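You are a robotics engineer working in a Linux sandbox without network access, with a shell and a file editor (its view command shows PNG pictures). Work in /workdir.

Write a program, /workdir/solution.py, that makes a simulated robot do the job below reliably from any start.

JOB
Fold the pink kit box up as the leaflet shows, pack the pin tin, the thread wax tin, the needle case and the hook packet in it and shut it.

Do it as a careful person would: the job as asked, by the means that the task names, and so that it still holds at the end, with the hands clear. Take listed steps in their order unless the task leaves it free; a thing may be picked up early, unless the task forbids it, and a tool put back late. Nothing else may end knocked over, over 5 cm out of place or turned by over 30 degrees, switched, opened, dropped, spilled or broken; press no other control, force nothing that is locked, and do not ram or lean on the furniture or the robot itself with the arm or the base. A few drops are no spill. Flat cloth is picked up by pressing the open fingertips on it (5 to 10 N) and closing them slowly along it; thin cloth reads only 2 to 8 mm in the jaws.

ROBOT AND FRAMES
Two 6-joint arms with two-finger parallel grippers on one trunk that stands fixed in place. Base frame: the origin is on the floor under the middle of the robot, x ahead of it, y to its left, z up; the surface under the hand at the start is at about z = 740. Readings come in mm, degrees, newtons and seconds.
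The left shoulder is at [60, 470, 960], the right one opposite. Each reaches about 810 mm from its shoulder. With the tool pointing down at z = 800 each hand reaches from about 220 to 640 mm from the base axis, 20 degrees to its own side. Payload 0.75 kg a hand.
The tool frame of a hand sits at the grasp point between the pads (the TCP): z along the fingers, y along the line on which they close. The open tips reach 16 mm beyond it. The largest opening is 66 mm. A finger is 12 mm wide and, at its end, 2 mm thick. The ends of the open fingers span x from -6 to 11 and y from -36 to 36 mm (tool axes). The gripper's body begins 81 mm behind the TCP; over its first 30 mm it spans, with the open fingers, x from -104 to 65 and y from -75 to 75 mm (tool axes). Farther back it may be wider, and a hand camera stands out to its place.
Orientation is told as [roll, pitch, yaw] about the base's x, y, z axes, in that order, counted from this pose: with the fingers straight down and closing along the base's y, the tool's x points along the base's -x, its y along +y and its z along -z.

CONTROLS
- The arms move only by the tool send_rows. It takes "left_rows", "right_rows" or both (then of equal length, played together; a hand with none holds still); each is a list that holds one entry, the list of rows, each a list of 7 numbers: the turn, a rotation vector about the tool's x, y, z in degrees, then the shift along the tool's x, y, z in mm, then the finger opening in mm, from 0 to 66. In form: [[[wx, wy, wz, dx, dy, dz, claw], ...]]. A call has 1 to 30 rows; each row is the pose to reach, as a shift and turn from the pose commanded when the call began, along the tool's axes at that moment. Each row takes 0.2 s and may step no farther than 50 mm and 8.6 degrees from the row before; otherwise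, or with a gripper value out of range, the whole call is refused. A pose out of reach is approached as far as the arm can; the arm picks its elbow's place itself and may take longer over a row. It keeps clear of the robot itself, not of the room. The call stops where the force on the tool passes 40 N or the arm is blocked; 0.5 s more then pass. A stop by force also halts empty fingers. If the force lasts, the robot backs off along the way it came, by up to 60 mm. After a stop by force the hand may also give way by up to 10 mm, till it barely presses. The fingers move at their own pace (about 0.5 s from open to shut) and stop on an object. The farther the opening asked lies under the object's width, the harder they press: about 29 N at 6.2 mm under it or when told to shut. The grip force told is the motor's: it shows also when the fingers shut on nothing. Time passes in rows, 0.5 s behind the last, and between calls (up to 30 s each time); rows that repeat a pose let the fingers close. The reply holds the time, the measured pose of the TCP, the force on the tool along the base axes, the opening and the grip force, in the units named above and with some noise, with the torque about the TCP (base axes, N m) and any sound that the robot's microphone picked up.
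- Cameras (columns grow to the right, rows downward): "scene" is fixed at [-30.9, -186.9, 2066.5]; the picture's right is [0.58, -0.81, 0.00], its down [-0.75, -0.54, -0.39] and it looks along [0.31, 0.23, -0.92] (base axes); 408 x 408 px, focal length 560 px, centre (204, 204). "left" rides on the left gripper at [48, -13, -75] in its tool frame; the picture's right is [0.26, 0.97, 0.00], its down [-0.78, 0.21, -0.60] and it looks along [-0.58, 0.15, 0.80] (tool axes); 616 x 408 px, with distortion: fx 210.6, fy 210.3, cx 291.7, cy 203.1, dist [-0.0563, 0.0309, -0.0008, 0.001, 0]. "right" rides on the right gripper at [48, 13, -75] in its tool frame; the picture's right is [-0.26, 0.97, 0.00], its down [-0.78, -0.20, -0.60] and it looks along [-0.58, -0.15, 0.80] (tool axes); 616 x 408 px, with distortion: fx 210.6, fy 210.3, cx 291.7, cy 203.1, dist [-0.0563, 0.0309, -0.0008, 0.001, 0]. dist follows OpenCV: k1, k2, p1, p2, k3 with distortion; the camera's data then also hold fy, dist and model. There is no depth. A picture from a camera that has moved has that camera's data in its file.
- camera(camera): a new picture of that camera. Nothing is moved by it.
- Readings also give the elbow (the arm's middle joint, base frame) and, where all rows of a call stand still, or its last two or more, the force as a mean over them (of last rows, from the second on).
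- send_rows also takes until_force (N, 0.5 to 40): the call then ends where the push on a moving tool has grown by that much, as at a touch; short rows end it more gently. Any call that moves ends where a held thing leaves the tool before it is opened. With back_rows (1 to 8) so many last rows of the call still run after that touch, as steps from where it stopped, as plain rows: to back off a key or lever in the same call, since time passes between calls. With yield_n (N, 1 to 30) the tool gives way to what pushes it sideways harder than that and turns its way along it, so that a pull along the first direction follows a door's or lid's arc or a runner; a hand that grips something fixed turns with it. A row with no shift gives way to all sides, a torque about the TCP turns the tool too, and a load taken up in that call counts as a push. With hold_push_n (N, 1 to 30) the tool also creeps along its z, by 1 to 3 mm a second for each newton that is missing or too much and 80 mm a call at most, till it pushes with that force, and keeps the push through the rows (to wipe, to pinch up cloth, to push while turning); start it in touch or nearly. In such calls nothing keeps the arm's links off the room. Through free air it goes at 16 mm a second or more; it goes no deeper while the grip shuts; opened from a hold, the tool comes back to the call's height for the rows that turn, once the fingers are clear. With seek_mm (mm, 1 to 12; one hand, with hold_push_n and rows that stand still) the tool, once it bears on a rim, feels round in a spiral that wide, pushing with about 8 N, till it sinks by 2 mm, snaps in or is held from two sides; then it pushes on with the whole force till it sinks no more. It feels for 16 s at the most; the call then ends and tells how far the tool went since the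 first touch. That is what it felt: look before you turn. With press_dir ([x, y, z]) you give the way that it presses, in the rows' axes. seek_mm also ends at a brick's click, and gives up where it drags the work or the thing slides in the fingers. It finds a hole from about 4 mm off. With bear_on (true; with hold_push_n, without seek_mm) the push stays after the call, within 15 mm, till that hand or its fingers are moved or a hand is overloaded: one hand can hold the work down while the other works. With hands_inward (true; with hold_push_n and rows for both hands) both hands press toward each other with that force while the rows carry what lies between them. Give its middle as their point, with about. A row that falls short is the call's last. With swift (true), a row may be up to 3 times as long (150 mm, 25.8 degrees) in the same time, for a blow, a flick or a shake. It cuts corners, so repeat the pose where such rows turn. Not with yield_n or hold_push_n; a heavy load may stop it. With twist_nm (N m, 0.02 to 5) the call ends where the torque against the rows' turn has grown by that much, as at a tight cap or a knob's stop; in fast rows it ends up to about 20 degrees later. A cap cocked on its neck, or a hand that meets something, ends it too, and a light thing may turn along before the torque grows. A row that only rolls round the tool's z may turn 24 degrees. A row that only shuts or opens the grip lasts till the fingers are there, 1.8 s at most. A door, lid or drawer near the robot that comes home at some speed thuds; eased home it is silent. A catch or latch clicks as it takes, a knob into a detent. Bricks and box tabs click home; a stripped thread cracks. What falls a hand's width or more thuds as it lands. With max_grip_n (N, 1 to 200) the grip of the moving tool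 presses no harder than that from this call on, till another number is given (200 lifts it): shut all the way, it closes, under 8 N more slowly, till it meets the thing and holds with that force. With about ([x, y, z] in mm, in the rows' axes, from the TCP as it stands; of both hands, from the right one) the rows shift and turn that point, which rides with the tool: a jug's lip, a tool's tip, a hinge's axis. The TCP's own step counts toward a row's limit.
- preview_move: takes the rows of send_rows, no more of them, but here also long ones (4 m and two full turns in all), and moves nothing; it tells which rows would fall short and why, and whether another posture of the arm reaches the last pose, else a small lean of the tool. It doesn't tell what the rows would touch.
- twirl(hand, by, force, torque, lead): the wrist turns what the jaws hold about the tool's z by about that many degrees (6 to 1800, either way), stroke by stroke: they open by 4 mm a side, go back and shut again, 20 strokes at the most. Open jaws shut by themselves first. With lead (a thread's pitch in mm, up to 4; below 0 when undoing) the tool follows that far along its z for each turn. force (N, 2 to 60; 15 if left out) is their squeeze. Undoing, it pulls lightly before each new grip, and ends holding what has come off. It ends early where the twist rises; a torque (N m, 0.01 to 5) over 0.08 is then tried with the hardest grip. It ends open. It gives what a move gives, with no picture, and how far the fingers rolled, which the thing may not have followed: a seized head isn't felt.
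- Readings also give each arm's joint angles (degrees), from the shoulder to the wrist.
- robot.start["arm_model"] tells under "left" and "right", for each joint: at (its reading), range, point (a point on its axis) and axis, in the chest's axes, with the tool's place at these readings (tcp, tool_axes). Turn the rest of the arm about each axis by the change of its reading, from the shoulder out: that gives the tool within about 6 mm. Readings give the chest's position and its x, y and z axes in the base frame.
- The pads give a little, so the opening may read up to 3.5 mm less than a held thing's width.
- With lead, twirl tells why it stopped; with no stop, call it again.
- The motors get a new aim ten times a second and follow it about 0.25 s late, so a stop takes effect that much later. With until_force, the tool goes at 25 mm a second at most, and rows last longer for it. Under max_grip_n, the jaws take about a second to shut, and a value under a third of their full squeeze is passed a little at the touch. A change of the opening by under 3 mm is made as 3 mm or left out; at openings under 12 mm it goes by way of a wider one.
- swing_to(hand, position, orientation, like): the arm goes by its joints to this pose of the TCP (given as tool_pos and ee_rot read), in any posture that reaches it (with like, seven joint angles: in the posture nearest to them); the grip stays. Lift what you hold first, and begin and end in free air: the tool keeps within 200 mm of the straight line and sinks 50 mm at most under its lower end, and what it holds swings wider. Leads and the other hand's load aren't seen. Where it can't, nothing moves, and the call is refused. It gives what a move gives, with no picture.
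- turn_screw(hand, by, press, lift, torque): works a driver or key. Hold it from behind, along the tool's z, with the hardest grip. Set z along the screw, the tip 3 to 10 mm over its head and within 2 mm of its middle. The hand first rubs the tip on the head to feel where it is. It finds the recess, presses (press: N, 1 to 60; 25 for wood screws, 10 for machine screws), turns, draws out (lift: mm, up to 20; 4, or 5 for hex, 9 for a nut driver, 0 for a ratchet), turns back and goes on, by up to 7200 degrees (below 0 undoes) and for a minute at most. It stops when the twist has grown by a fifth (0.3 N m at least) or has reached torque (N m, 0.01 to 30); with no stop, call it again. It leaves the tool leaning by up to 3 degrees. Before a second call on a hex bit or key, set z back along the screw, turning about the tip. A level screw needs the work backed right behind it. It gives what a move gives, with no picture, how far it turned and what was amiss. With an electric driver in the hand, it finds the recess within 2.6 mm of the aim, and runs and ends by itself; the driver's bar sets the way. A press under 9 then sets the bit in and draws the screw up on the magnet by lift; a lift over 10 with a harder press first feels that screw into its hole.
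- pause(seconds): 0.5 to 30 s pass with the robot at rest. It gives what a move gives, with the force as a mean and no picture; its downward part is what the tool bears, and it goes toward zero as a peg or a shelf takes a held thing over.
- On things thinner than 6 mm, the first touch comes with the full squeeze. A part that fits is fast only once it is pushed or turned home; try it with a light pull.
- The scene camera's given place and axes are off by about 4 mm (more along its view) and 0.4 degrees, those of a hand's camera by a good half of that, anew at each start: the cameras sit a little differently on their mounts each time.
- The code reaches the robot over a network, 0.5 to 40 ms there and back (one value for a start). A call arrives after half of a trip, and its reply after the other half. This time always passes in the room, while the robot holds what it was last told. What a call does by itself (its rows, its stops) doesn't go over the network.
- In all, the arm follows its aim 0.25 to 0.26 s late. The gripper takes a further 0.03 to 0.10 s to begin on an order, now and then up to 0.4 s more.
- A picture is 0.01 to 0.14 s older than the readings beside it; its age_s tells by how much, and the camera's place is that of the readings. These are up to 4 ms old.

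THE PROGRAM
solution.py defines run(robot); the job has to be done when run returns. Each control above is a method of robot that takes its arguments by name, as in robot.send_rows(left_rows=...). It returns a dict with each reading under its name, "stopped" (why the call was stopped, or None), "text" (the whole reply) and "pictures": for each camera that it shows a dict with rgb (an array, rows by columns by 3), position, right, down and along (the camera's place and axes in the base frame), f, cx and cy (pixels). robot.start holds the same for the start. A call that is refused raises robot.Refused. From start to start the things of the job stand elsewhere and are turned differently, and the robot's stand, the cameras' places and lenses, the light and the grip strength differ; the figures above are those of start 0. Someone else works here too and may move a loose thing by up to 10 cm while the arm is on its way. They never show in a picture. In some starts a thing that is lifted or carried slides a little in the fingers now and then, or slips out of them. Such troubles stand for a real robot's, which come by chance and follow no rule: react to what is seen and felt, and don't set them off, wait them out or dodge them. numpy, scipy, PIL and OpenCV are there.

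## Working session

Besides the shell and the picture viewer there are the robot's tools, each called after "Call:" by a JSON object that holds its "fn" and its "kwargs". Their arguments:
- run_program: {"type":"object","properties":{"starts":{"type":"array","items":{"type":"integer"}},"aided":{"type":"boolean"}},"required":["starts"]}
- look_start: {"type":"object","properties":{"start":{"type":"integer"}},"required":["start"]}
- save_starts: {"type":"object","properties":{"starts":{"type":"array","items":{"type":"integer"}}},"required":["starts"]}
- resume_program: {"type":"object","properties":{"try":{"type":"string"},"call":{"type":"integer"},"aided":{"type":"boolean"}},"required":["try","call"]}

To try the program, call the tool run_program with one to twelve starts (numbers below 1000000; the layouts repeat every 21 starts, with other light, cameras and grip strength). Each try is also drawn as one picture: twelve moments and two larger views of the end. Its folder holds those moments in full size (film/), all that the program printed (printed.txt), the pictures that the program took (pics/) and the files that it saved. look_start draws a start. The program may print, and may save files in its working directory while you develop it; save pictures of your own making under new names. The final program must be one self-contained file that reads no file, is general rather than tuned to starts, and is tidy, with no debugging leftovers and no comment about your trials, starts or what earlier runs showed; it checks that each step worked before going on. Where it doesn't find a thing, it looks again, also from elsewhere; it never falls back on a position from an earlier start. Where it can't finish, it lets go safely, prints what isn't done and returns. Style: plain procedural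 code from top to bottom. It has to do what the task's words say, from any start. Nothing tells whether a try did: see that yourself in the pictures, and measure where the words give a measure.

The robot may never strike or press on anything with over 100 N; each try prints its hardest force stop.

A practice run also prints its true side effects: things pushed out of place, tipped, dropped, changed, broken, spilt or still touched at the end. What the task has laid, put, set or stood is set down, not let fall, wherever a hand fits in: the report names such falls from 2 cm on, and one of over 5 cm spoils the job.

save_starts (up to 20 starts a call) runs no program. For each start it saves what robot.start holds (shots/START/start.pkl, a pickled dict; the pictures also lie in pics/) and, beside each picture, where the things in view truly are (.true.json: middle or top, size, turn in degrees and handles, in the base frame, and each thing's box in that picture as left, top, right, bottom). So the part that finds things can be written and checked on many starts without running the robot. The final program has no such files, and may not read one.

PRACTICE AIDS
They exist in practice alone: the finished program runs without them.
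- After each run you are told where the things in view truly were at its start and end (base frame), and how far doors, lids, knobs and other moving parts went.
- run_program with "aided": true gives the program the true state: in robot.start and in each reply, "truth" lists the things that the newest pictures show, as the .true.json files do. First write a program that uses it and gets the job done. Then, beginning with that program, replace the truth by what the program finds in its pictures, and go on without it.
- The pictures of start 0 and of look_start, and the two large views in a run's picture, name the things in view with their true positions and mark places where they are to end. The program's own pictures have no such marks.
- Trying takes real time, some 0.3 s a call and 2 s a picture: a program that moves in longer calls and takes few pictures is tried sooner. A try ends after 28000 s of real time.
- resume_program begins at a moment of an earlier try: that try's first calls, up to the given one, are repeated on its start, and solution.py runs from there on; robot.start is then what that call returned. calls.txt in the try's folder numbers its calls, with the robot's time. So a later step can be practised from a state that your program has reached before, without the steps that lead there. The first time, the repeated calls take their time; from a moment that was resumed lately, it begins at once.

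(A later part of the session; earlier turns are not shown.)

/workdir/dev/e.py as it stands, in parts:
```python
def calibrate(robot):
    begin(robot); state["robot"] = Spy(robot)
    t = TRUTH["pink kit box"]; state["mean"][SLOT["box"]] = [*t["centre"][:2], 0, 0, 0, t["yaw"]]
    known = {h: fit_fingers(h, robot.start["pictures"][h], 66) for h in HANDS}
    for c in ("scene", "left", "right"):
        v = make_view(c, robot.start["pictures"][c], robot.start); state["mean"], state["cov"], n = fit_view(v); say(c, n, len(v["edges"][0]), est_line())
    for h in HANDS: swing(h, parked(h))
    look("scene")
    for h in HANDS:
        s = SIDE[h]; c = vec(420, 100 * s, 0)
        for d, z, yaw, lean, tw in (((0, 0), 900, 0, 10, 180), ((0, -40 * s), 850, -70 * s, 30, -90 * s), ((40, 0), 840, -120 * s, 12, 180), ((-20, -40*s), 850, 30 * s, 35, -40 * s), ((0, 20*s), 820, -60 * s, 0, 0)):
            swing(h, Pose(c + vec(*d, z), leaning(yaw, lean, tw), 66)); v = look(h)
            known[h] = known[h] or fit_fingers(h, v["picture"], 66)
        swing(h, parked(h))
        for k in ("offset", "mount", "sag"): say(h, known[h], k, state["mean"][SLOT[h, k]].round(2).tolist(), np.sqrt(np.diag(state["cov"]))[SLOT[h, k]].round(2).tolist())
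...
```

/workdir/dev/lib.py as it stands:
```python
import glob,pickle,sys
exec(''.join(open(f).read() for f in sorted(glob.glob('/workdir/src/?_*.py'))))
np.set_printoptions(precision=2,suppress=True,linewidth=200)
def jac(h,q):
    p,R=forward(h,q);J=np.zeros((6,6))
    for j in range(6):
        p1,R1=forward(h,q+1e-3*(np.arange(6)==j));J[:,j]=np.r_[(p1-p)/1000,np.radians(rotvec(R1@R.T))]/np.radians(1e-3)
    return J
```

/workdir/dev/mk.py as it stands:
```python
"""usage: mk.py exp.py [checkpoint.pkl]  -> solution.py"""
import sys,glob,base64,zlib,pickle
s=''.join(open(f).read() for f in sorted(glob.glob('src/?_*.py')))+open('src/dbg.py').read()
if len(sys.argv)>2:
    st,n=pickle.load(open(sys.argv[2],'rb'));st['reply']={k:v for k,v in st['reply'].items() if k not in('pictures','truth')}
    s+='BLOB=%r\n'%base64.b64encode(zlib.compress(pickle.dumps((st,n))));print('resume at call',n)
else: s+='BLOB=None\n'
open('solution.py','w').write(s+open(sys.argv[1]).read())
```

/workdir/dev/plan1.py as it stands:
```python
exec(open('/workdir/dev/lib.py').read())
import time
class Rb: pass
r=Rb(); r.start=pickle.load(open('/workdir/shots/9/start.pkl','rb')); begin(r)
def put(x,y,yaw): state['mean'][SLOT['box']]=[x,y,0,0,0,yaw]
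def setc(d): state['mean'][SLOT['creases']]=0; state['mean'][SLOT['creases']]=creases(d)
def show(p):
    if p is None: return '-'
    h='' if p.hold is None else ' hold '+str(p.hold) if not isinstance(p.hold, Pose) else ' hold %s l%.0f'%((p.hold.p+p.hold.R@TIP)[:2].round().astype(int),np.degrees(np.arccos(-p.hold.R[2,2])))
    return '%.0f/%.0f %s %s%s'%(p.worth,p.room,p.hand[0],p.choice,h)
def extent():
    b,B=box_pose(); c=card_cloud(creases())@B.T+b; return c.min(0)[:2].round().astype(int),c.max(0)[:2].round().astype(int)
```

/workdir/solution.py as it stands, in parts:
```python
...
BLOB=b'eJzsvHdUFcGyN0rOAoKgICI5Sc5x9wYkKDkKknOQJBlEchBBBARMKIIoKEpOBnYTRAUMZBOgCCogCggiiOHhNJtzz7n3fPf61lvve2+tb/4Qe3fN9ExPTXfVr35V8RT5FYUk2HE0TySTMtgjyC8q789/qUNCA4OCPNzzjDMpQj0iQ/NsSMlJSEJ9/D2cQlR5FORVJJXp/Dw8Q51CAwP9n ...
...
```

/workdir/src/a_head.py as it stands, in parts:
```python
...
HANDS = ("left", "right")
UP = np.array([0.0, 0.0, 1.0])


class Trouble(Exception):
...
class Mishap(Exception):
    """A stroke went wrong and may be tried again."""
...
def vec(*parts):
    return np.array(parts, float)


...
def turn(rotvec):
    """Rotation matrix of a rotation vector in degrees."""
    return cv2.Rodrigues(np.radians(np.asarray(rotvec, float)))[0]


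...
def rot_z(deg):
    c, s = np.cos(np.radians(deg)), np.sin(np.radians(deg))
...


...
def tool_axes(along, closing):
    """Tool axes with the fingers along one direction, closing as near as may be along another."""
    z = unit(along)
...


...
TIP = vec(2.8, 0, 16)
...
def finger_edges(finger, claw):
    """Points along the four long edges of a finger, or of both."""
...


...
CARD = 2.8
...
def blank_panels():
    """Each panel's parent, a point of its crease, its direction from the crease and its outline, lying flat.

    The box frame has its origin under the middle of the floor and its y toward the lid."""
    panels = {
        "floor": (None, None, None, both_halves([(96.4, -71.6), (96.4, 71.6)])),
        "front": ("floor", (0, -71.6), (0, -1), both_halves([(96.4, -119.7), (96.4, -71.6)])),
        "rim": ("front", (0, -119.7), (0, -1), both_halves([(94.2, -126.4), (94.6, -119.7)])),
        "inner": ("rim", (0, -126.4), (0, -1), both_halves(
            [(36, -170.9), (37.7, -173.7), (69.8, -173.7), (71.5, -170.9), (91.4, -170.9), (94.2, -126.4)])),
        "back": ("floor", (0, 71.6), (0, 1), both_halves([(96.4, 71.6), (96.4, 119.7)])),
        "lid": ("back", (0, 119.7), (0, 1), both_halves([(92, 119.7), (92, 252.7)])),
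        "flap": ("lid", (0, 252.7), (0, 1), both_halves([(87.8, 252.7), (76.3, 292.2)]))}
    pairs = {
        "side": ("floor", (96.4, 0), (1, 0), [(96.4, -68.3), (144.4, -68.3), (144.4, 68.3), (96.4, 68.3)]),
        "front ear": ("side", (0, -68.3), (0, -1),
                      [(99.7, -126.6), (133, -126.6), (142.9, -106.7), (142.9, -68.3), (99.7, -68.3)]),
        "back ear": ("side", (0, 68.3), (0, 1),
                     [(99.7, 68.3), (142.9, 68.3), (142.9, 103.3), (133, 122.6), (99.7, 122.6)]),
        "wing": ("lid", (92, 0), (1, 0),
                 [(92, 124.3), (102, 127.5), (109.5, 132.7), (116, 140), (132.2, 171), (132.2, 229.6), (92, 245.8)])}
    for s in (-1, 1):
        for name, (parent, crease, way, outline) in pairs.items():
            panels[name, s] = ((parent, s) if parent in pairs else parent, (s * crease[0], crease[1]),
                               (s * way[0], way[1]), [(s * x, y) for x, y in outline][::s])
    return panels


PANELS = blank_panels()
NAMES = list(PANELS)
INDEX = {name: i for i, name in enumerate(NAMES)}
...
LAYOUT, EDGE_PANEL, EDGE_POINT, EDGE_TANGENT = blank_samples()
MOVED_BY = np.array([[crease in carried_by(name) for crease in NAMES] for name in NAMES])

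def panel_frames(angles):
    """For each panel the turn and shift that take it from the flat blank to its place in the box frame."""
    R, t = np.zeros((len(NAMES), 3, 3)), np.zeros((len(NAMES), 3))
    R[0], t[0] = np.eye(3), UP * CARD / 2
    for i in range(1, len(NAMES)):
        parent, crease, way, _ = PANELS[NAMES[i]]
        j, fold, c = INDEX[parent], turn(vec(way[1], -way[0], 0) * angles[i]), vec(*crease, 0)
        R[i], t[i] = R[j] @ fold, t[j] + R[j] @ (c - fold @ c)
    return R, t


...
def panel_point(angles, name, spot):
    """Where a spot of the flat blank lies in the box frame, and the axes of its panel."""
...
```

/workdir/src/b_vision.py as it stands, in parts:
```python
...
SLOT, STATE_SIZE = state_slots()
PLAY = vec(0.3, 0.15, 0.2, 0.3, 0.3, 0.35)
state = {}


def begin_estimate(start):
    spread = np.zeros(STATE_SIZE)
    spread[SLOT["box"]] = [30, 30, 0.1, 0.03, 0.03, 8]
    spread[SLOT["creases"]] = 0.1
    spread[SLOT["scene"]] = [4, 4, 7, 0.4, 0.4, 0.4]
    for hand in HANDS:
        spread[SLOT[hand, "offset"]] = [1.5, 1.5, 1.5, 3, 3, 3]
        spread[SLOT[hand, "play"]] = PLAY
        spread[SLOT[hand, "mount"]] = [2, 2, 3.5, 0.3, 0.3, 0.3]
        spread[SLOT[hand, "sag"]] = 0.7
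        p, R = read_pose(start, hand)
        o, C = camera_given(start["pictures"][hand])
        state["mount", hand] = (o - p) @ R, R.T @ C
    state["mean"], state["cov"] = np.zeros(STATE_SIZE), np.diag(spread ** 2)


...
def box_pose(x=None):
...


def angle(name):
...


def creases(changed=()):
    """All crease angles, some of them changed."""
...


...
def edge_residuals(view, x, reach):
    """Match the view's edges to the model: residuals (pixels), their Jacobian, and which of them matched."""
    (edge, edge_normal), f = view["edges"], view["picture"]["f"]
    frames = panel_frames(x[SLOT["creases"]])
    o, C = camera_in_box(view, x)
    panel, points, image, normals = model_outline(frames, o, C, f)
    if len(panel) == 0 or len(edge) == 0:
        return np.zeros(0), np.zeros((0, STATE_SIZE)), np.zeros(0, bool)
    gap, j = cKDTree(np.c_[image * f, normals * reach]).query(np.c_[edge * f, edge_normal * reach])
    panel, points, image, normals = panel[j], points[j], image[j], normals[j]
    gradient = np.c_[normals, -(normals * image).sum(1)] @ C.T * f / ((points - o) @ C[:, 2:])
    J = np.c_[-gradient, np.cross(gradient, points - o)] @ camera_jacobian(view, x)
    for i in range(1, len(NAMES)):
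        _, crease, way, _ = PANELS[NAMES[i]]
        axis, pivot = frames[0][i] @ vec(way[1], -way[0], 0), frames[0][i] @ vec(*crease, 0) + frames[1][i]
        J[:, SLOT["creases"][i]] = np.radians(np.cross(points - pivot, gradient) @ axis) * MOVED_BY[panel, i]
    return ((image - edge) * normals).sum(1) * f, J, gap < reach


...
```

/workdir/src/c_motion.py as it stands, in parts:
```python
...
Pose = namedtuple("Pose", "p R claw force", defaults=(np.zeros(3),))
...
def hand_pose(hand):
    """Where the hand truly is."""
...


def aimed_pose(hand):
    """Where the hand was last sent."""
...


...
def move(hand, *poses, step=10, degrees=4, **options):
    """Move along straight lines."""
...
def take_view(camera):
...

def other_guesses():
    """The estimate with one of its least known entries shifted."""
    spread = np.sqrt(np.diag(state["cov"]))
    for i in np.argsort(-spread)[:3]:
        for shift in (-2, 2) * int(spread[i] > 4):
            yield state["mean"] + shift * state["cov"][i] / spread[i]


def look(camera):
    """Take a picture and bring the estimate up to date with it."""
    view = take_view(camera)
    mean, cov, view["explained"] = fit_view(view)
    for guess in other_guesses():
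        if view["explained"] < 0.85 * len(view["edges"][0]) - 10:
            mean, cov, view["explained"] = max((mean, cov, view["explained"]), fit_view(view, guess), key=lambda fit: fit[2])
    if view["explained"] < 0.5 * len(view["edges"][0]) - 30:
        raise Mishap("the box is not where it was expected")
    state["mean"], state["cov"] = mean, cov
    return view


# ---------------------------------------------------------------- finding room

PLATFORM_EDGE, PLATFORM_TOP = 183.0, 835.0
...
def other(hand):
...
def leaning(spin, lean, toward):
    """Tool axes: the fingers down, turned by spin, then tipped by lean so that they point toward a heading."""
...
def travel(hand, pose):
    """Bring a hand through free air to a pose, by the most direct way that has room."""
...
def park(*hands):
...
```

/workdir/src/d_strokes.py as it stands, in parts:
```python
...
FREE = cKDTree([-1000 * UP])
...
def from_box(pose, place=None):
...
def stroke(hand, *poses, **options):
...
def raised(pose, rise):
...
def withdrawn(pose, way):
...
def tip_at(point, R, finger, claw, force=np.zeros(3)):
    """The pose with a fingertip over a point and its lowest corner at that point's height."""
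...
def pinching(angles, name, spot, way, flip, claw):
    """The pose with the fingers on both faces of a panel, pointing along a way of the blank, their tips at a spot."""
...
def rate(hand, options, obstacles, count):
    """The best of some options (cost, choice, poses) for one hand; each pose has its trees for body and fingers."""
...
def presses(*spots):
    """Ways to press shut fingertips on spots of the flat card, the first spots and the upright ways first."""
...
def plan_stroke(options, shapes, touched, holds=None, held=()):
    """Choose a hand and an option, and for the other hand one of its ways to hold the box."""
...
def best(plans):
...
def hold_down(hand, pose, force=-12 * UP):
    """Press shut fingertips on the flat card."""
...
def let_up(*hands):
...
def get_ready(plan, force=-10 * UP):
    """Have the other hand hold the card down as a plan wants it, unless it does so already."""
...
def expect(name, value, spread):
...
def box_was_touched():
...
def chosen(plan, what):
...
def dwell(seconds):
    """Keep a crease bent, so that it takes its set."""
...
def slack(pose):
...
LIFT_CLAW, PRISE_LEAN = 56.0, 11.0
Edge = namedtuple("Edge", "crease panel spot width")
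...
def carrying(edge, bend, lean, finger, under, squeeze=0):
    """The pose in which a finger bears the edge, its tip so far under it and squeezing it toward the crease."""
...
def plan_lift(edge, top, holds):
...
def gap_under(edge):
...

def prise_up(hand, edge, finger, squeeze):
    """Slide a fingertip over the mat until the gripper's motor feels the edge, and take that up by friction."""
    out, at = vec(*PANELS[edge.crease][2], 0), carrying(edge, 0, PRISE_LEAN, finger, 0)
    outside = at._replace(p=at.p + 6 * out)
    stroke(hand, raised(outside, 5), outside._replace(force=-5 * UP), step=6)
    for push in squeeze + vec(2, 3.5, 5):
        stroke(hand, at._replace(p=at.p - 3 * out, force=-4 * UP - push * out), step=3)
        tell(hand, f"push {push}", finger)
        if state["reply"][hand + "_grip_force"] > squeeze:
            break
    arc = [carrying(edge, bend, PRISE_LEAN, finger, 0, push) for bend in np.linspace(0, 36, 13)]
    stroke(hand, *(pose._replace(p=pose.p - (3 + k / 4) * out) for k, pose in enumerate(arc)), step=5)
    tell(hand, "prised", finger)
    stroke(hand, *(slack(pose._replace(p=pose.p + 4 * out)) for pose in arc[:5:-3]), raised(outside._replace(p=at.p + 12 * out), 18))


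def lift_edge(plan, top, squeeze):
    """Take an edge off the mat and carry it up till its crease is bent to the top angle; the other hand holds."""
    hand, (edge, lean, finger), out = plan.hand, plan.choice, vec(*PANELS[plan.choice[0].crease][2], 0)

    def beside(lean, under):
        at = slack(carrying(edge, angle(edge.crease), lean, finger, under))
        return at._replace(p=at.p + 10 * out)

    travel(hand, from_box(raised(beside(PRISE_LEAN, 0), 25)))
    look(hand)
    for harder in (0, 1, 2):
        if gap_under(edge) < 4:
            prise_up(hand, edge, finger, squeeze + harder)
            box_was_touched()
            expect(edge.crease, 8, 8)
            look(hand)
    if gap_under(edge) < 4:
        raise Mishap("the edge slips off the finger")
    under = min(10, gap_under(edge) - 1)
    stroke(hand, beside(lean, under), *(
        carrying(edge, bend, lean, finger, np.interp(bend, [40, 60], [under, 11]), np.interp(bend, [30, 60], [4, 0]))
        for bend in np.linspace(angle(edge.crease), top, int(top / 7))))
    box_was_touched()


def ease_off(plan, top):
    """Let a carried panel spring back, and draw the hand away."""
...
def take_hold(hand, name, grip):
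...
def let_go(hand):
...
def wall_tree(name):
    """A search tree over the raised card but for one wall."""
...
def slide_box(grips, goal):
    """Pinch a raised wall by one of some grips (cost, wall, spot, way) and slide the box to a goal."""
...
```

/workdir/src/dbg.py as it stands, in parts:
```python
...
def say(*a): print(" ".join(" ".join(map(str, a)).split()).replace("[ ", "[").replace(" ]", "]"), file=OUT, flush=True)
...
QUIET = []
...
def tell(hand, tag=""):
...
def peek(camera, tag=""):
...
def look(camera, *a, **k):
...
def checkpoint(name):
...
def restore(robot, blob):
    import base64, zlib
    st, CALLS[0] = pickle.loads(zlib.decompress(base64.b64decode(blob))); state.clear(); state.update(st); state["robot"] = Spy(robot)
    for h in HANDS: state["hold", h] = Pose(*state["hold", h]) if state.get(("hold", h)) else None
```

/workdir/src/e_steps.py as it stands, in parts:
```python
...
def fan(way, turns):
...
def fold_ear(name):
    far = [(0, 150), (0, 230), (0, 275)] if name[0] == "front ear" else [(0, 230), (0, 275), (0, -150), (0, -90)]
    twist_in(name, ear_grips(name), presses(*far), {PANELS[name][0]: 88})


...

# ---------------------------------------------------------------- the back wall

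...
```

View /workdir/view/a.png

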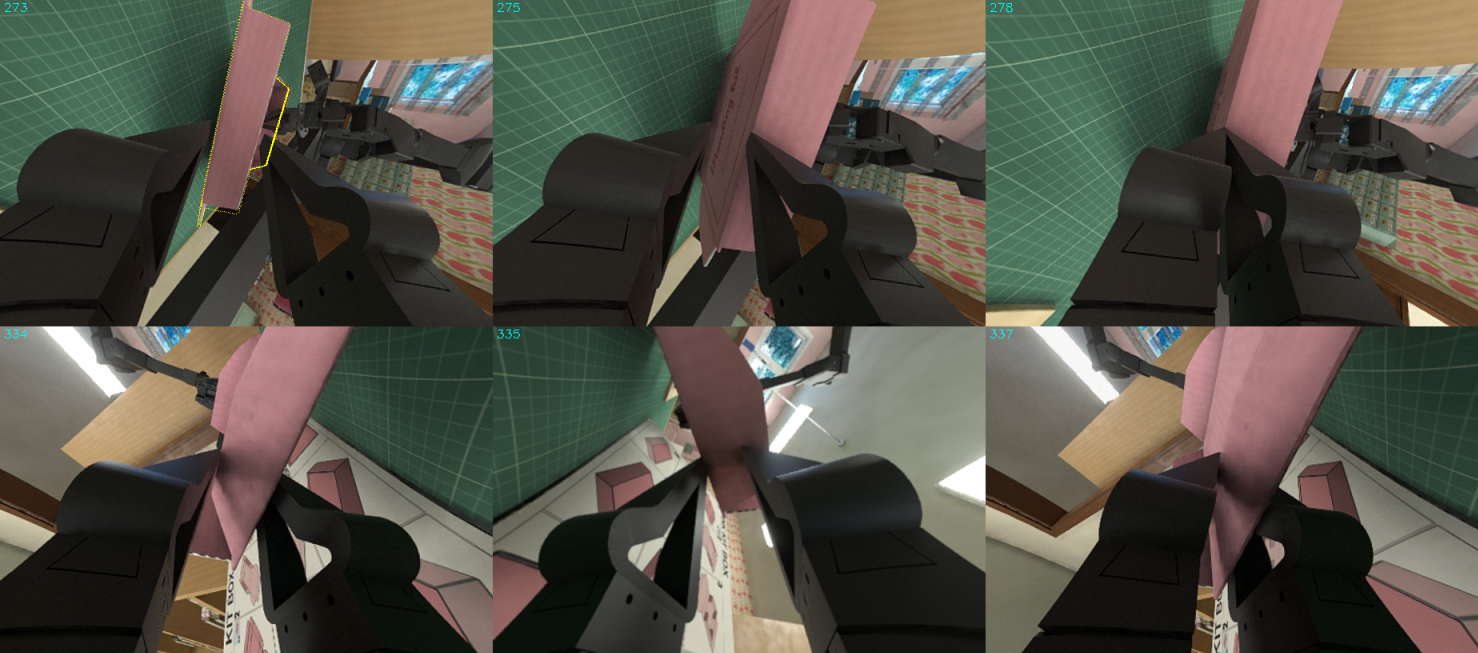

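```bash
cd /workdir; cp src/g_close.py dev/old_close.py; python3 - <<'E'
def sub(f,a,b):
    s=open(f).read(); assert s.count(a)==1,(f,a,s.count(a)); open(f,'w').write(s.replace(a,b))
sub('src/a_head.py','''        R[i], t[i] = R[j] @ fold, t[j] + R[j] @ (c - fold @ c)
    return R, t''','''        R[i], t[i] = R[j] @ fold, t[j] + R[j] @ (c - fold @ c)
    base = INDEX[state["base"]]
    return R[base].T @ R, (t - t[base]) @ R[base] + t[0]''')
sub('src/a_head.py','''    """For each panel the turn and shift that take it from the flat blank to its place in the box frame."""''','''    """For each panel the turn and shift that take it from the flat blank to its place in the box frame.

    The panel that lies on the mat, the base, keeps its place."""''')
sub('src/a_head.py','''UP = np.array([0.0, 0.0, 1.0])
''','''UP = np.array([0.0, 0.0, 1.0])
state = {}
''')
sub('src/b_vision.py','state = {}\n','')
sub('src/b_vision.py','''    state["mean"], state["cov"] = np.zeros(STATE_SIZE), np.diag(spread ** 2)''','''    state["mean"], state["cov"], state["base"] = np.zeros(STATE_SIZE), np.diag(spread ** 2), "floor"''')
sub('src/b_vision.py','''        J[:, SLOT["creases"][i]] = np.radians(np.cross(points - pivot, gradient) @ axis) * MOVED_BY[panel, i]''','''        moved = MOVED_BY[panel, i] - MOVED_BY[INDEX[state["base"]], i]
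        J[:, SLOT["creases"][i]] = np.radians(np.cross(points - pivot, gradient) @ axis) * moved''')
sub('src/a_head.py','for crease in NAMES] for name in NAMES])','for crease in NAMES] for name in NAMES], int)')
sub('src/dbg.py','state.update(st);','state["base"] = "floor"; state.update(st);')
s=open('src/e_steps.py').read()
s=s[:s.index('# ---------------------------------------------------------------- the back wall')]+'''# ---------------------------------------------------------------- the back wall, the wings and the flap

FLAT_BEND = 172.0


def wall_grips():
    """Grips (cost, wall, spot, way) on the tray's three standing walls."""
    turns = (0, -15, 15, -30, 30, -45, 45, -55, 55)
    return ([(cost / 2, ("side", s), (s * 112, y), way) for s in (-1, 1) for y in (-25, 0, 25) for cost, way in fan((-s, 0), turns)]
            + [(4 + cost / 2, "front", (x, -88), way) for x in (-45, 0, 45) for cost, way in fan((0, 1), turns)])


def tipped(name, grip, bends, claw=0):
    return [pinching(creases({"back": bend}), name, *grip, claw) for bend in bends]


def plan_tipping(end):
    plans, trees = [], {name: wall_tree(name) for name in {grip[1] for grip in wall_grips()}}
    for (cost, name, spot, way), flip, hand in product(wall_grips(), (-1, 1), HANDS):
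        poses = tipped(name, (spot, way, flip), np.linspace(angle("back"), end, 5), 20)
        plans += rate(hand, [(cost, (name, (spot, way, flip)), poses)], [(trees[name],) * 2] + [(FREE, FREE)] * 4, 1)
    return best(plans)


def take_tray(end):
    plan = chosen(plan_tipping(end), "tip the tray")
    let_up()
    park(other(plan.hand))
    take_hold(plan.hand, *plan.choice)
    return plan


def raise_back():
    """Tip the tray over onto the lid, which the mat keeps flat; the lid's weight then holds it up."""
    state["base"] = "back"
    plan = take_tray(103)
    poses = tipped(*plan.choice, np.linspace(angle("back"), 103, 14))
    stroke(plan.hand, *(pose._replace(force=-UP * min(4, 2 * k)) for k, pose in enumerate(poses)), step=30, degrees=8.2)
    tell(plan.hand, "tipped"); dwell(4); tell(plan.hand, "held")
    stroke(plan.hand, *tipped(*plan.choice, np.linspace(103, 48, 8)), step=30, degrees=8.2)
    expect("back", 44, 10)
    box_was_touched()
    let_go(plan.hand)
    park()
    look("scene")


def lower_tray():
    """Set the tray down on its floor, which lifts the lid."""
    plan = take_tray(0)
    stroke(plan.hand, *tipped(*plan.choice, np.linspace(angle("back"), 0, 8)), step=30, degrees=8.2)
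    state["base"] = "floor"
    expect("back", 38, 10)
    expect("lid", 0, 3)
    box_was_touched()
    let_go(plan.hand)
    park()
    look("scene")


def plan_lid_fold(name):
    if name == "flap":
        edges = [(Edge(name, name, (x, 292.2), 176), [(x, 170), (x, 140)]) for x in (0, -40, 40)]
    else:
        edges = [(Edge(name, name, (name[1] * 132.2, y), 122), [(0, y), (-name[1] * 40, y), (-name[1] * 65, y)]) for y in (195, 180, 215)]
    return best(plan_lift(edge, FLAT_BEND, presses(*spots)) for edge, spots in edges)


def fold_on_lid(name):
    """Fold a wing or the flap flat on the lid, from where it springs back to a little beyond square."""
    plan = chosen(plan_lid_fold(name), "fold a flap of the lid")
    get_ready(plan, vec(*(4 * np.array(PANELS[name][2])), -18))
    lift_edge(plan, FLAT_BEND, 7 if name == "flap" else 6)
    move(plan.hand, aimed_pose(plan.hand)._replace(force=-8 * UP))
    tell(plan.hand, "bent"); dwell(5); peek(plan.hand); tell(plan.hand, "held")
    ease_off(plan, FLAT_BEND)
    look(plan.hand)
'''
open('src/e_steps.py','w').write(s)
E
cat > /tmp/t.py <<'E'
exec(open('/workdir/dev/plan1.py').read())
np.set_printoptions(precision=1, suppress=True, linewidth=200, legacy="1.25")
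T={("side",1):90,("side",-1):90,"front":90,"rim":90,"inner":90}
for s in (-1,1): T["front ear",s]=90; T["back ear",s]=86
state["base"]="back"
for pl in [(350,-85,-40),(345,-110,-30),(350,-140,-20),(330,-110,-40),(340,-170,-20)]:
    put(*pl); setc(T); a=show(plan_tipping(103)); e=extent(); setc({**T,"back":44}); print(pl,e,a,'|',show(plan_lid_fold("flap")))
for pl in [(290,0,-90),(310,0,-90),(330,0,-90),(350,0,-90)]:
    put(*pl); setc({**T,"back":44,"flap":103}); print(pl,extent(),[show(plan_lid_fold(("wing",s))) for s in (-1,1)],show(plan_tipping(0)))
E
time python3 /tmp/t.py
```

```text
(350, -85, -40) (array([ 230, -202]), array([598, 187])) 8/15 l ('front', ((0, -88), array([0.5, 0.9]), 1)) | 14/18 l (Edge(crease='flap', panel='flap', spot=(-40, 292.2), width=176), 25, 1) hold [-40 140] l35
(345, -110, -30) (array([ 226, -220]), array([574, 180])) 4/4 l (('side', -1), ((-112, -25), array([1., 0.]), 1)) | 15/18 l (Edge(crease='flap', panel='flap', spot=(0, 292.2), width=176), 25, 1) hold [  0 140] l25
(350, -140, -20) (array([ 235, -240]), array([552, 160])) - | 14/16 l (Edge(crease='flap', panel='flap', spot=(0, 292.2), width=176), 25, 1) hold [  0 140] l25
(330, -110, -40) (array([ 210, -227]), array([578, 162])) 5/5 l (('side', -1), ((-112, -25), array([1., 0.]), 1)) | 14/18 l (Edge(crease='flap', panel='flap', spot=(-40, 292.2), width=176), 25, 1) hold [-40 140] l35
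(340, -170, -20) (array([ 225, -270]), array([542, 130])) - | 13/16 l (Edge(crease='flap', panel='flap', spot=(0, 292.2), width=176), 25, 1) hold [  0 140] l25
(290, 0, -90) (array([ 259, -132]), array([543, 132])) ["22/25 l (Edge(crease=('wing', -1), panel=('wing', -1), spot=(-132.2, 195), width=122), 25, 1) hold [ 40 195] l25", "22/25 r (Edge(crease=('wing', 1), panel=('wing', 1), spot=(132.2, 195), width=122), 25, -1) hold [-40 195] l25"] 25/25 l (('side', -1), ((-112, -25), array([1., 0.]), -1))
(310, 0, -90) (array([ 279, -132]), array([563, 132])) ["22/25 l (Edge(crease=('wing', -1), panel=('wing', -1), spot=(-132.2, 180), width=122), 25, 1) hold [ 40 180] l25", "22/25 r (Edge(crease=('wing', 1), panel=('wing', 1), spot=(132.2, 180), width=122), 25, -1) hold [-40 180] l25"] 24/25 l (('side', -1), ((-112, 0), array([1. , 0.3]), -1))
(330, 0, -90) (array([ 299, -132]), array([583, 132])) ["19/22 l (Edge(crease=('wing', -1), panel=('wing', -1), spot=(-132.2, 180), width=122), 25, 1) hold [ 65 180] l15", "19/22 r (Edge(crease=('wing', 1), panel=('wing', 1), spot=(132.2, 180), width=122), 25, -1) hold [-65 180] l15"] 24/25 l (('side', -1), ((-112, -25), array([1. , 0.3]), -1))
(350, 0, -90) (array([ 319, -132]), array([603, 132])) ["13/16 l (Edge(crease=('wing', -1), panel=('wing', -1), spot=(-132.2, 180), width=122), 25, -1) hold [ 40 180] l25", "13/16 r (Edge(crease=('wing', 1), panel=('wing', 1), spot=(132.2, 180), width=122), 25, 1) hold [-40 180] l25"] 20/22 l (('side', -1), ((-112, -25), array([1. , 0.3]), -1))
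real	0m20.864s
user	0m20.838s
sys	0m0.076s
```

```bash
cd /workdir; cat > src/g_close.py <<'E'


# ---------------------------------------------------------------- shutting the lid

LID_HINGE, AJAR = 119.7, 170.0


def lid_swing():
    return angle("back") + angle("lid")


def lid_shape(total):
    """Crease angles as the lid swings over: the back wall goes first, then the lid's own crease."""
    back = min(total - angle("lid"), np.interp(total - angle("lid"), [55, 100], [55, 90]))
    return creases({"back": back, "lid": total - back})


def swinging(s, skew, spin, total, gap=0, out=0):
    """Shut fingers come in from side s and lie behind the lid."""
    point, F = panel_point(lid_shape(total), "lid", (s * (66 + out), LID_HINGE + 100))
    R = rot_z(skew) @ turn([0, s * np.interp(total, [60, 160], [75, 40]), 0]) @ leaning(spin, 0, 0)
    edges = (finger_edges(0, 0) - TIP) @ R.T @ F
    sunk = edges[s * edges[:, 0] < 26, 2].max() + CARD / 2 + gap
    return Pose(point - F[:, 2] * sunk - R @ TIP, R, 0, F[:, 2] * 2 * (gap == 0))


def corner_presses(s):
    """Ways to set shut fingertips on the end of the double wall, leaning out of the lid's way."""
    def options(hand):
        for across, along, flip in product((0, 15, 30), (35, 45, 55), (-1, 1)):
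            R = turn([across, 0, 0]) @ turn([0, s * along, 0]) @ tool_axes(-UP, vec(flip, 0, 0))
            pose = tip_at(vec(s * 86, -67, 51), R, 0, 0)
            yield across / 10 + along / 15, pose, [pose._replace(force=-10 * UP)]

    return options


def plan_swing(s):
    totals = (lid_swing(), lid_swing(), 70, 100, 130, 180)
    options = [(abs(skew) / 10, (s, skew, spin), [swinging(s, skew, spin, total, 8, 50 * (k == 0)) for k, total in enumerate(totals)])
               for skew, spin in product(range(-30, 31, 15), range(0, 360, 90))]
    return plan_stroke(options, [lid_shape(total) for total in totals[:-1] + (AJAR,)], NAMES, corner_presses(-s),
                       ["front", "rim", "inner", ("side", -s), ("front ear", -s), "flap", "lid", ("wing", -s)])
E
cat > /tmp/t.py <<'E'
exec(open('/workdir/dev/plan1.py').read())
np.set_printoptions(precision=1, suppress=True, linewidth=200, legacy="1.25")
T={("side",1):90,("side",-1):90,"front":90,"rim":90,"inner":90}
for s in (-1,1): T["front ear",s]=90; T["back ear",s]=86
for pl in [(310,-20,-90),(330,-20,-90),(350,-20,-90),(330,-60,-90),(330,-20,-75),(330,-20,-105)]:
    state["base"]="back"; put(*pl); setc(T); a=show(plan_tipping(103))
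    state["base"]="floor"; setc({**T,"back":38,"flap":103,("wing",1):103,("wing",-1):103}); print(pl,extent(),a,[show(plan_swing(s)) for s in (-1,1)])
E
time python3 /tmp/t.py; grep -n "pretip" -B6 runs/043_start9/dbg.txt | cut -c1-200 | tail -8
```

```text
(310, -20, -90) (array([ 238, -116]), array([524,  76])) - ['9/11 l (-1, 0, 0) hold [ 86 -67] l35', '9/11 r (1, 0, 180) hold [-86 -67] l35']
(330, -20, -90) (array([ 258, -116]), array([544,  76])) - ['17/19 l (-1, 0, 0) hold [ 86 -67] l35', '18/20 r (1, 0, 180) hold [-86 -67] l35']
(350, -20, -90) (array([ 278, -116]), array([564,  76])) - ['11/15 l (-1, 15, 0) hold [ 86 -67] l35', '16/20 r (1, -15, 180) hold [-86 -67] l35']
(330, -60, -90) (array([ 258, -156]), array([544,  36])) -16/-6 r ('front', ((0, -88), array([-0.8,  0.6]), -1)) ['10/12 l (-1, 0, 0) hold [ 86 -67] l35', '18/20 r (1, 0, 180) hold [-86 -67] l35']
(330, -20, -75) (array([ 236, -132]), array([561, 124])) -13/-8 l (('side', -1), ((-112, 25), array([0.6, 0.8]), -1)) ['21/25 l (-1, -15, 0) hold [ 86 -67] l35', '-5/-2 r (1, -15, 180) hold [-86 -67] l35']
(330, -20, -105) (array([ 236, -164]), array([560,  92])) -8/-3 r (('side', 1), ((112, 0), array([-0.7,  0.7]), 1)) ['-2/3 l (-1, 30, 0) hold [ 86 -67] l35', '21/25 r (1, 15, 180) hold [-86 -67] l35']
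1-[235] look scene 491/498 EST [387. -109.5 -19.2] front=89 rim=83 inner=96 ssi-=91 bea-=82 ssi+=91 bea+=81 TRUE (395,-108,2,-19) front=89 rim=83 inner=96 ssi-=92 bea-=82 ssi+=91
2-take hold of the box PLAN 25/25 r (('side', -1), ((-112, 0), array([1., 0.]), -1))
3-[237] look right 661/686 EST [386.4 -109.3 -19.4] front=89 rim=83 inner=96 ssi-=91 bea-=82 ssi+=91 bea+=81 TRUE (395,-108,2,-19) front=89 rim=83 inner=96 ssi-=92 bea-=82 ssi+=91 bea+=81
4-[243] look right 634/659 EST [349. -87.3 -39.6] front=89 rim=83 inner=96 ssi-=91 bea-=82 ssi+=92 bea+=81 TRUE (360,-85,2,-39) front=90 rim=83 inner=96 ssi-=92 bea-=82 ssi+=91 bea+=81
5:CHECKPOINT pretip at call 243
real	0m5.038s
user	0m5.166s
sys	0m0.048s
```

```bash
cd /workdir; cat dev/common.py > dev/e.py; cat >> dev/e.py <<'E'
def run(robot):
    restore(robot, BLOB); QUIET.extend([("front ear", -1), ("front ear", 1), ("back ear", -1), ("back ear", 1), ("side", 1), ("side", -1), "front", "rim", "inner"])
    try:
        raise_back(); checkpoint("tipped")
        fold_on_lid("flap"); checkpoint("flap")
        slide_box(wall_grips(), vec(310, -20, -90)); checkpoint("turned")
        for s in (-1, 1):
            fold_on_lid(("wing", s))
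        checkpoint("wings")
        lower_tray(); checkpoint("lowered")
    except Mishap as e:
        say("MISHAP", e); peek("scene"); peek("left"); peek("right")
E
python3 dev/mk.py dev/e.py runs/043_start9/cp_pretip.pkl
```

```text
resume at call 243
```

Call:
{"fn": "resume_program", "kwargs": {"try": "043_start9", "call": 243, "aided": true}}

```text
start 9: the program ran to its end; ended at 695 s after 87 calls; force stops 0; side effects: none; picture: runs/051_start9/film.png
truly, at the start (base frame, mm): pink kit box middle [448.0, -71.0, 741.0], turned 0.0 degrees; pin tin middle [528.0, 374.0, 757.0], turned -88.0 degrees; pink kit box inside top [448.0, -69.0, 743.0], turned 0.0 degrees; thread wax tin middle [532.0, 294.0, 757.0], turned -88.0 degrees; needle case middle [455.0, 331.0, 757.0], turned -84.0 degrees; hook packet middle [382.0, 328.0, 757.0], turned -93.0 degrees; notions board middle [460.0, 331.0, 744.0], turned -88.0 degrees; pink kit box left side middle [328.0, -71.0, 741.0], turned to 0.0 degrees (shut 90.0, open 0.0); pink kit box left back ear middle [328.0, 25.0, 741.0], turned to 0.0 degrees (shut 90.0, open 0.0); pink kit box lid flap middle [449.0, 201.0, 741.0], turned to 0.0 degrees (shut 90.0, open 0.0); pink kit box left lid wing middle [339.0, 119.0, 741.0], turned to 0.0 degrees (shut 90.0, open 0.0); pink kit box left front ear middle [328.0, -168.0, 741.0], turned to -0.0 degrees (shut 90.0, open 0.0); pink kit box back wall middle [449.0, 25.0, 741.0], turned to -0.0 degrees (shut 90.0, open 0.0); pink kit box lid middle [449.0, 115.0, 741.0], turned to 0.0 degrees (shut 90.0, open 0.0); pink kit box front wall middle [448.0, -167.0, 741.0], turned to -0.0 degrees (shut 90.0, open 0.0); pink kit box wall top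 middle [448.0, -194.0, 741.0], turned to -0.0 degrees (shut 90.0, open 0.0)
truly, at the end (base frame, mm): pink kit box middle [319.0, -15.0, 741.0], turned -90.0 degrees; pin tin middle [528.0, 374.0, 757.0], turned -88.0 degrees; pink kit box inside top [321.0, -15.0, 743.0], turned -90.0 degrees; thread wax tin middle [532.0, 294.0, 757.0], turned -88.0 degrees; needle case middle [455.0, 331.0, 757.0], turned -84.0 degrees; hook packet middle [382.0, 328.0, 757.0], turned -93.0 degrees; notions board middle [460.0, 331.0, 744.0], turned -88.0 degrees; pink kit box right side middle [320.0, -111.0, 766.0], turned to 90.5 degrees (shut 90.0, open 0.0); pink kit box right lid wing middle [471.0, -103.0, 830.0], turned to 101.9 degrees (shut 90.0, open 0.0); pink kit box right front ear middle [251.0, -82.0, 765.0], turned to 89.6 degrees (shut 90.0, open 0.0); pink kit box left side middle [319.0, 81.0, 766.0], turned to 90.8 degrees (shut 90.0, open 0.0); pink kit box right back ear middle [389.0, -84.0, 765.0], turned to 86.7 degrees (shut 90.0, open 0.0); pink kit box left lid wing middle [481.0, 96.0, 817.0], turned to 2.6 degrees (shut 90.0, open 0.0); pink kit box left back ear middle [389.0, 54.0, 765.0], turned to 86.9 degrees (shut 90.0, open 0.0); pink kit box wall top middle [251.0, -15.0, 790.0], turned to 77.0 degrees (shut 90.0, open 0.0); pink kit box inner wall middle [255.0, -15.0, 767.0], turned to 102.0 degrees (shut 90.0, open 0.0)
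truly, parts that move: pink kit box left side turns from 90 (shut) to 0 (open) degrees: 0 at the start, 0 to 91.6 on the way, 90.8 at the end; pink kit box left back ear turns from 90 (shut) to 0 (open) degrees: 0 at the start, 0 to 99 on the way, 86.9 at the end; pink kit box lid flap turns from 90 (shut) to 0 (open) degrees: 0 at the start, 0 to 172 on the way, 102 at the end; pink kit box left lid wing turns from 90 (shut) to 0 (open) degrees: 0 at the start, 0 to 17.4 on the way, 2.6 at the end; pink kit box left front ear turns from 90 (shut) to 0 (open) degrees: -0 at the start, -0 to 90 on the way, 89.6 at the end; pink kit box back wall turns from 90 (shut) to 0 (open) degrees: -0 at the start, -0.3 to 90.9 on the way, 39.6 at the end; pink kit box lid turns from 90 (shut) to 0 (open) degrees: 0 at the start, -0.5 to 7.3 on the way, -0.5 at the end; pink kit box front wall turns from 90 (shut) to 0 (open) degrees: -0 at the start, -0 to 90.5 on the way, 89.6 at the end
```

```bash
cd /workdir; cat runs/051_start9/dbg.txt | cut -c1-200; tail -3 runs/051_start9/printed.txt
```

```text
tip the tray PLAN 8/15 l ('front', ((0, -88), array([0.5, 0.9]), 1))
[246] look left 401/403 EST [349.4 -87.5 -39.7] TRUE (360,-85,2,-39)
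[249] tipped l tip[4.2 118.7 101.4] err[4.2 -0.5 10.5] q[33 58 81 113 82 -47] F22 w8.7 g33.1 (423,-15,78,-37,t98) back=91 lid=7
[250] held l tip[4.3 120.1 100.9] err[4.3 0.9 10.2] q[33 58 81 113 83 -46] F17 w8.4 g32.7 (424,-14,78,-37,t98) back=91 lid=7
[255] look scene 477/484 EST [356.9 -81.6 -37.9] back=43 TRUE (377,-64,50,-37,t43)
CHECKPOINT tipped at call 255
fold a flap of the lid PLAN 12/16 l (Edge(crease='flap', panel='flap', spot=(-40, 292.2), width=176), 25, 1) hold [-40 140] l35
[260] look left 468/485 EST [356.9 -81.3 -38.3] back=43 TRUE (378,-64,50,-38,t43) back=43
[262] push 9.0 l tip[-38.6 291.9 0.2] err[1.7 2.7 0.5] q[32 53 64 11 64 -9] F23 w56.6 g5.8 (378,-64,50,-38,t43) back=43
[263] push 10.5 l tip[-38.6 291.9 0.2] err[1.7 2.6 0.5] q[32 53 64 11 64 -9] F25 w56.8 g6.1 (378,-64,50,-38,t43) back=43
[264] push 12.0 l tip[-38.9 291.6 0.1] err[1.5 2.2 0.5] q[32 53 64 11 64 -9] F16 w57.1 g7.1 (378,-64,50,-37,t43) back=43
[265] prised l tip[-40.2 285.9 19.7] err[0.2 6.1 -3.2] q[33 51 65 11 66 -8] F25 w57.4 g7.9 (377,-65,50,-37,t43) back=43 flap=29
[267] look left 465/486 EST [357.5 -81.8 -37.9] back=43 flap=11 TRUE (377,-65,50,-37,t43) back=43 flap=11
[269] bent l tip[-38.4 219.4 6.3] err[1.2 0.8 0.4] q[32 54 64 25 66 -16] F19 w13.2 g0.1 (377,-65,50,-37,t42) back=42 flap=172
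[271] held l tip[-38.4 219.5 6.3] err[1.3 0.8 0.3] q[32 54 64 25 66 -16] F19 w13.2 g0.1 (377,-65,50,-37,t42) back=42 flap=172
[273] look left 404/413 EST [356.1 -81.2 -37.6] back=43 flap=103 TRUE (377,-65,50,-37,t42) back=42 flap=102
CHECKPOINT flap at call 273
take hold of the box PLAN 23/24 l (('side', -1), ((-112, -25), array([1. , 0.3]), -1))
[277] look left 366/387 EST [356. -81.3 -37.8] back=43 flap=103 TRUE (377,-65,50,-37,t42) back=42
[283] look left 434/490 EST [309.1 -20. -90.9] back=43 flap=103 TRUE (336,-18,49,-90,t42) back=42
CHECKPOINT turned at call 283
fold a flap of the lid PLAN 21/24 l (Edge(crease=('wing', -1), panel=('wing', -1), spot=(-132.2, 180), width=122), 25, -1) hold [40 180] l25
[289] look left 560/613 EST [309.9 -20. -91.] back=43 flap=102 TRUE (336,-18,49,-90,t42) back=42 flap=102
[291] push 8.0 l tip[-132.6 179.8 -0.4] err[-2.8 0.6 -0.2] q[39 56 58 8 59 -144] F33 w57.1 g6.3 (336,-18,49,-90,t42) back=42 flap=102
[292] prised l tip[-130.6 180. 11.4] err[-10.2 0.8 -12.7] q[39 56 55 7 63 -143] F33 w57.4 g7.6 (336,-18,49,-90,t42) back=42 flap=102 wwi-=17
[294] look left 471/512 EST [310.5 -19.3 -90.8] back=43 flap=102 wwi-=7 TRUE (336,-18,49,-90,t42) back=42 flap=102 wwi-=3
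[296] bent l tip[-59.4 179.3 2.2] err[-2.1 -0.7 -3.8] q[39 57 60 23 50 -154] F12 w12.6 g0.0 (337,-17,49,-91,t42) back=42 flap=102 wwi-=3
[298] held l tip[-59.6 179.3 2.2] err[-2.2 -0.7 -3.9] q[39 57 60 23 50 -154] F13 w12.3 g0.0 (337,-17,49,-91,t42) back=42 flap=102 wwi-=3
[300] look left 227/386 EST [310.5 -17.4 -91.4] back=43 flap=102 wwi-=100 TRUE (337,-17,49,-91,t42) back=42 flap=102 wwi-=3
fold a flap of the lid PLAN 14/17 r (Edge(crease=('wing', 1), panel=('wing', 1), spot=(132.2, 215), width=122), 25, -1) hold [-40 215] l25
[308] look right 291/320 EST [311. -16.8 -91.3] back=43 flap=103 wwi-=100 TRUE (337,-16,49,-91,t41) back=41 flap=102 wwi-=3
[310] push 8.0 r tip[130.1 211.7 -0.9] err[0.4 -2.5 -0.9] q[34 56 58 10 57 31] F33 w57.1 g7.3 (337,-16,49,-91,t41) back=41 flap=102 wwi-=3
[311] prised r tip[127. 213.4 14.1] err[6.7 -0.7 -10.1] q[34 56 54 9 61 32] F36 w57.4 g8.1 (337,-17,49,-90,t41) back=41 flap=102 wwi-=3 wwi+=22
[313] look right 271/275 EST [310.1 -17.5 -91.1] back=43 flap=103 wwi-=100 wwi+=9 TRUE (337,-17,49,-90,t41) back=41 flap=102 wwi-=3 wwi+=6
[315] bent r tip[52.5 213.6 5.8] err[-3.8 -2.1 -1.9] q[34 57 58 26 49 20] F18 w12.9 g0.0 (338,-17,49,-90,t41) back=41 flap=102 wwi-=3 wwi+=172
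[317] held r tip[52.7 213.4 5.9] err[-3.6 -2.2 -1.9] q[34 57 59 26 49 20] F15 w12.6 g0.1 (338,-17,49,-90,t41) back=41 flap=102 wwi-=3 wwi+=172
[319] look right 225/251 EST [309.5 -17.5 -90.9] back=43 flap=103 wwi-=100 wwi+=100 TRUE (338,-17,49,-90,t41) back=41 flap=102 wwi-=3 wwi+=102
CHECKPOINT wings at call 319
tip the tray PLAN 25/25 r (('side', 1), ((112, -25), array([-1., 0.]), 1))
[323] look right 180/182 EST [309.7 -17.3 -90.9] back=43 flap=103 wwi-=100 wwi+=100 TRUE (337,-17,49,-90,t41) back=41 wwi+=102
[330] look scene 211/274 EST [310.1 -16.5 -90.3] back=39 flap=103 wwi-=100 wwi+=100 TRUE (319,-15,1,-90) wwi-=3 wwi+=102
CHECKPOINT lowered at call 330
```

```bash
cd /workdir; cat > dev/ed.py <<'E'
def sub(f,a,b):
    f='/workdir/src/'+[x for x in __import__('os').listdir('/workdir/src') if x.startswith(f) and x.endswith('.py')][0]
    s=open(f).read(); assert s.count(a)==1,(f,a,s.count(a)); open(f,'w').write(s.replace(a,b))
def redef(f,name,new):
    """replace a top-level def"""
    import re
    f='/workdir/src/'+[x for x in __import__('os').listdir('/workdir/src') if x.startswith(f) and x.endswith('.py')][0]
    s=open(f).read(); a=s.index('def %s('%name) if s.startswith('def %s('%name) else s.index('\ndef %s('%name)+1
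    m=re.search(r'\n\n\n(?=\S)',s[a:]); b=a+m.start() if m else len(s.rstrip('\n'))
    open(f,'w').write(s[:a]+new.strip('\n')+s[b:] if new.strip() else s[:a]+s[b:].lstrip('\n'))
E
python3 - <<'E'
exec(open('/workdir/dev/ed.py').read())
redef('b_','fit_view','''
def fit_view(view, prior=None):
    """The estimate as one view would change it: mean, covariance, and the number of edge points explained."""
    prior, information = state["mean"] if prior is None else prior, np.linalg.inv(state["cov"])
    x = prior.copy()
    for scale in (16, 10, 6, 4, 2.5, 1.5, 1, 1):
        residual, J, matched = edge_residuals(view, x, 3 * scale + 6)
        weight = matched / (1 + (residual / scale) ** 2) ** 2 / (10 * scale ** 2)
        H = information + J.T @ (J * weight[:, None])
        x -= np.linalg.solve(H, J.T @ (weight * residual) + information @ (x - prior))
    return x, np.linalg.inv(H), int((matched & (abs(residual) < 1.5)).sum())
''')
redef('c_','other_guesses','''
def other_guesses():
    """The estimate with a crease that was just worked at other angles, or with the box shifted."""
    mean, spread = state["mean"], np.sqrt(np.diag(state["cov"]))
    for i in SLOT["creases"][spread[SLOT["creases"]] > 4]:
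        yield from (np.where(np.arange(STATE_SIZE) == i, bend, mean) for bend in (2, 30, 60, 90) if abs(bend - mean[i]) > 12)
    for i in SLOT["box"][spread[SLOT["box"]] > 4]:
        yield from (mean + shift * state["cov"][i] / spread[i] for shift in (-2.5, 2.5))
''')
redef('c_','look','''
def look(camera):
    """Take a picture and bring the estimate up to date with it."""
    view = take_view(camera)
    (mean, cov, view["explained"]), seen = fit_view(view), len(view["edges"][0])
    for guess in other_guesses():
        if view["explained"] < 0.88 * seen - 10:
            fit = fit_view(view, guess)
            if fit[2] > 1.04 * view["explained"] + 12:
                mean, cov, view["explained"] = fit
    if view["explained"] < 0.5 * seen - 30:
        raise Mishap("the box is not where it was expected")
    state["mean"], state["cov"] = mean, cov
    return view
''')
redef('d_','prise_up','''
def prise_up(hand, edge, finger, squeeze):
    """Slide a fingertip over the mat until the gripper's motor feels the edge, and take that up by friction."""
    out, at = vec(*PANELS[edge.crease][2], 0), carrying(edge, 0, PRISE_LEAN, finger, 0)
    outside = at._replace(p=at.p + 6 * out)
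    stroke(hand, raised(outside, 5), outside._replace(force=-5 * UP), step=6)
    for push in squeeze + vec(2, 3.5, 5):
        stroke(hand, at._replace(p=at.p - 3 * out, force=-4 * UP - push * out), step=3)
        tell(hand, f"push {push}", finger)
        if state["reply"][hand + "_grip_force"] > squeeze:
            break
    arc = [carrying(edge, bend, PRISE_LEAN, finger, 0, push) for bend in np.linspace(0, 39, 14)]
    stroke(hand, *(pose._replace(p=pose.p - (3 + k / 4) * out) for k, pose in enumerate(arc)), step=5)
    tell(hand, "prised", finger)
    lag = from_box(arc[-2]).p[2] - hand_pose(hand).p[2]
    if lag > 2:
        move(hand, aimed_pose(hand)._replace(p=aimed_pose(hand).p + lag * UP - 2 * box_pose()[1] @ out), step=3)
        tell(hand, "more", finger)
    stroke(hand, *(slack(pose._replace(p=pose.p + 4 * out)) for pose in arc[:5:-3]), raised(outside._replace(p=at.p + 12 * out), 18))
''')
sub('d_','''        if gap_under(edge) < 4:
            prise_up''','''        if gap_under(edge) < 5.5:
            prise_up''')
E
cat dev/common.py > dev/e.py; cat >> dev/e.py <<'E'
def run(robot):
    restore(robot, BLOB); QUIET.extend([("front ear", -1), ("front ear", 1), ("back ear", -1), ("back ear", 1), ("side", 1), ("side", -1), "front", "rim", "inner"])
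    try:
        expect(("wing", -1), 100, 8); let_up(); park(); look("scene")
        fold_on_lid(("wing", -1))
        slide_box(wall_grips(), vec(340, -20, -90))
        lower_tray(); checkpoint("lowered")
        plan = chosen(best(plan_swing(s) for s in (-1, 1)), "swing"); h, o = plan.hand, other(plan.hand)
        travel(o, from_box(withdrawn(plan.hold, 50))); look(o); hold_down(o, plan.hold, -10 * UP); tell(o, "holding")
        travel(h, from_box(swinging(*plan.choice, lid_swing(), 8, 50))); look(h)
        t = lid_swing(); stroke(h, swinging(*plan.choice, t, 8, 50), swinging(*plan.choice, t, 8))
        for end in (90, 120, 135, 150, 162, 170):
            stroke(h, *(swinging(*plan.choice, k) for k in np.linspace(t, end, 2 + int((end - t) / 5))), step=8); t = end
            tell(h, f"to {end}")
            if end in (135, 162, 170): peek(o)
        checkpoint("ajar"); state["choice"] = plan.choice
        here = hand_pose(o)._replace(claw=0); state["hold", o] = None; move(o, here, withdrawn(here, 50)); tell(h, "alone"); peek(o)
        for f in (3, 7, 12): stroke(h, swinging(*plan.choice, 180)._replace(force=-f * UP), step=4); tell(h, f"press {f}")
        peek(o); dwell(3)
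        stroke(h, *(slack(swinging(*plan.choice, k)) for k in (178, 174, 170, 165)), step=4); tell(h, "off"); peek(o); dwell(5); tell(h, "later")
    except Mishap as e:
        say("MISHAP", e); peek("scene"); peek("left"); peek("right")
E
python3 dev/mk.py dev/e.py runs/051_start9/cp_wings.pkl
```

```text
resume at call 319
```

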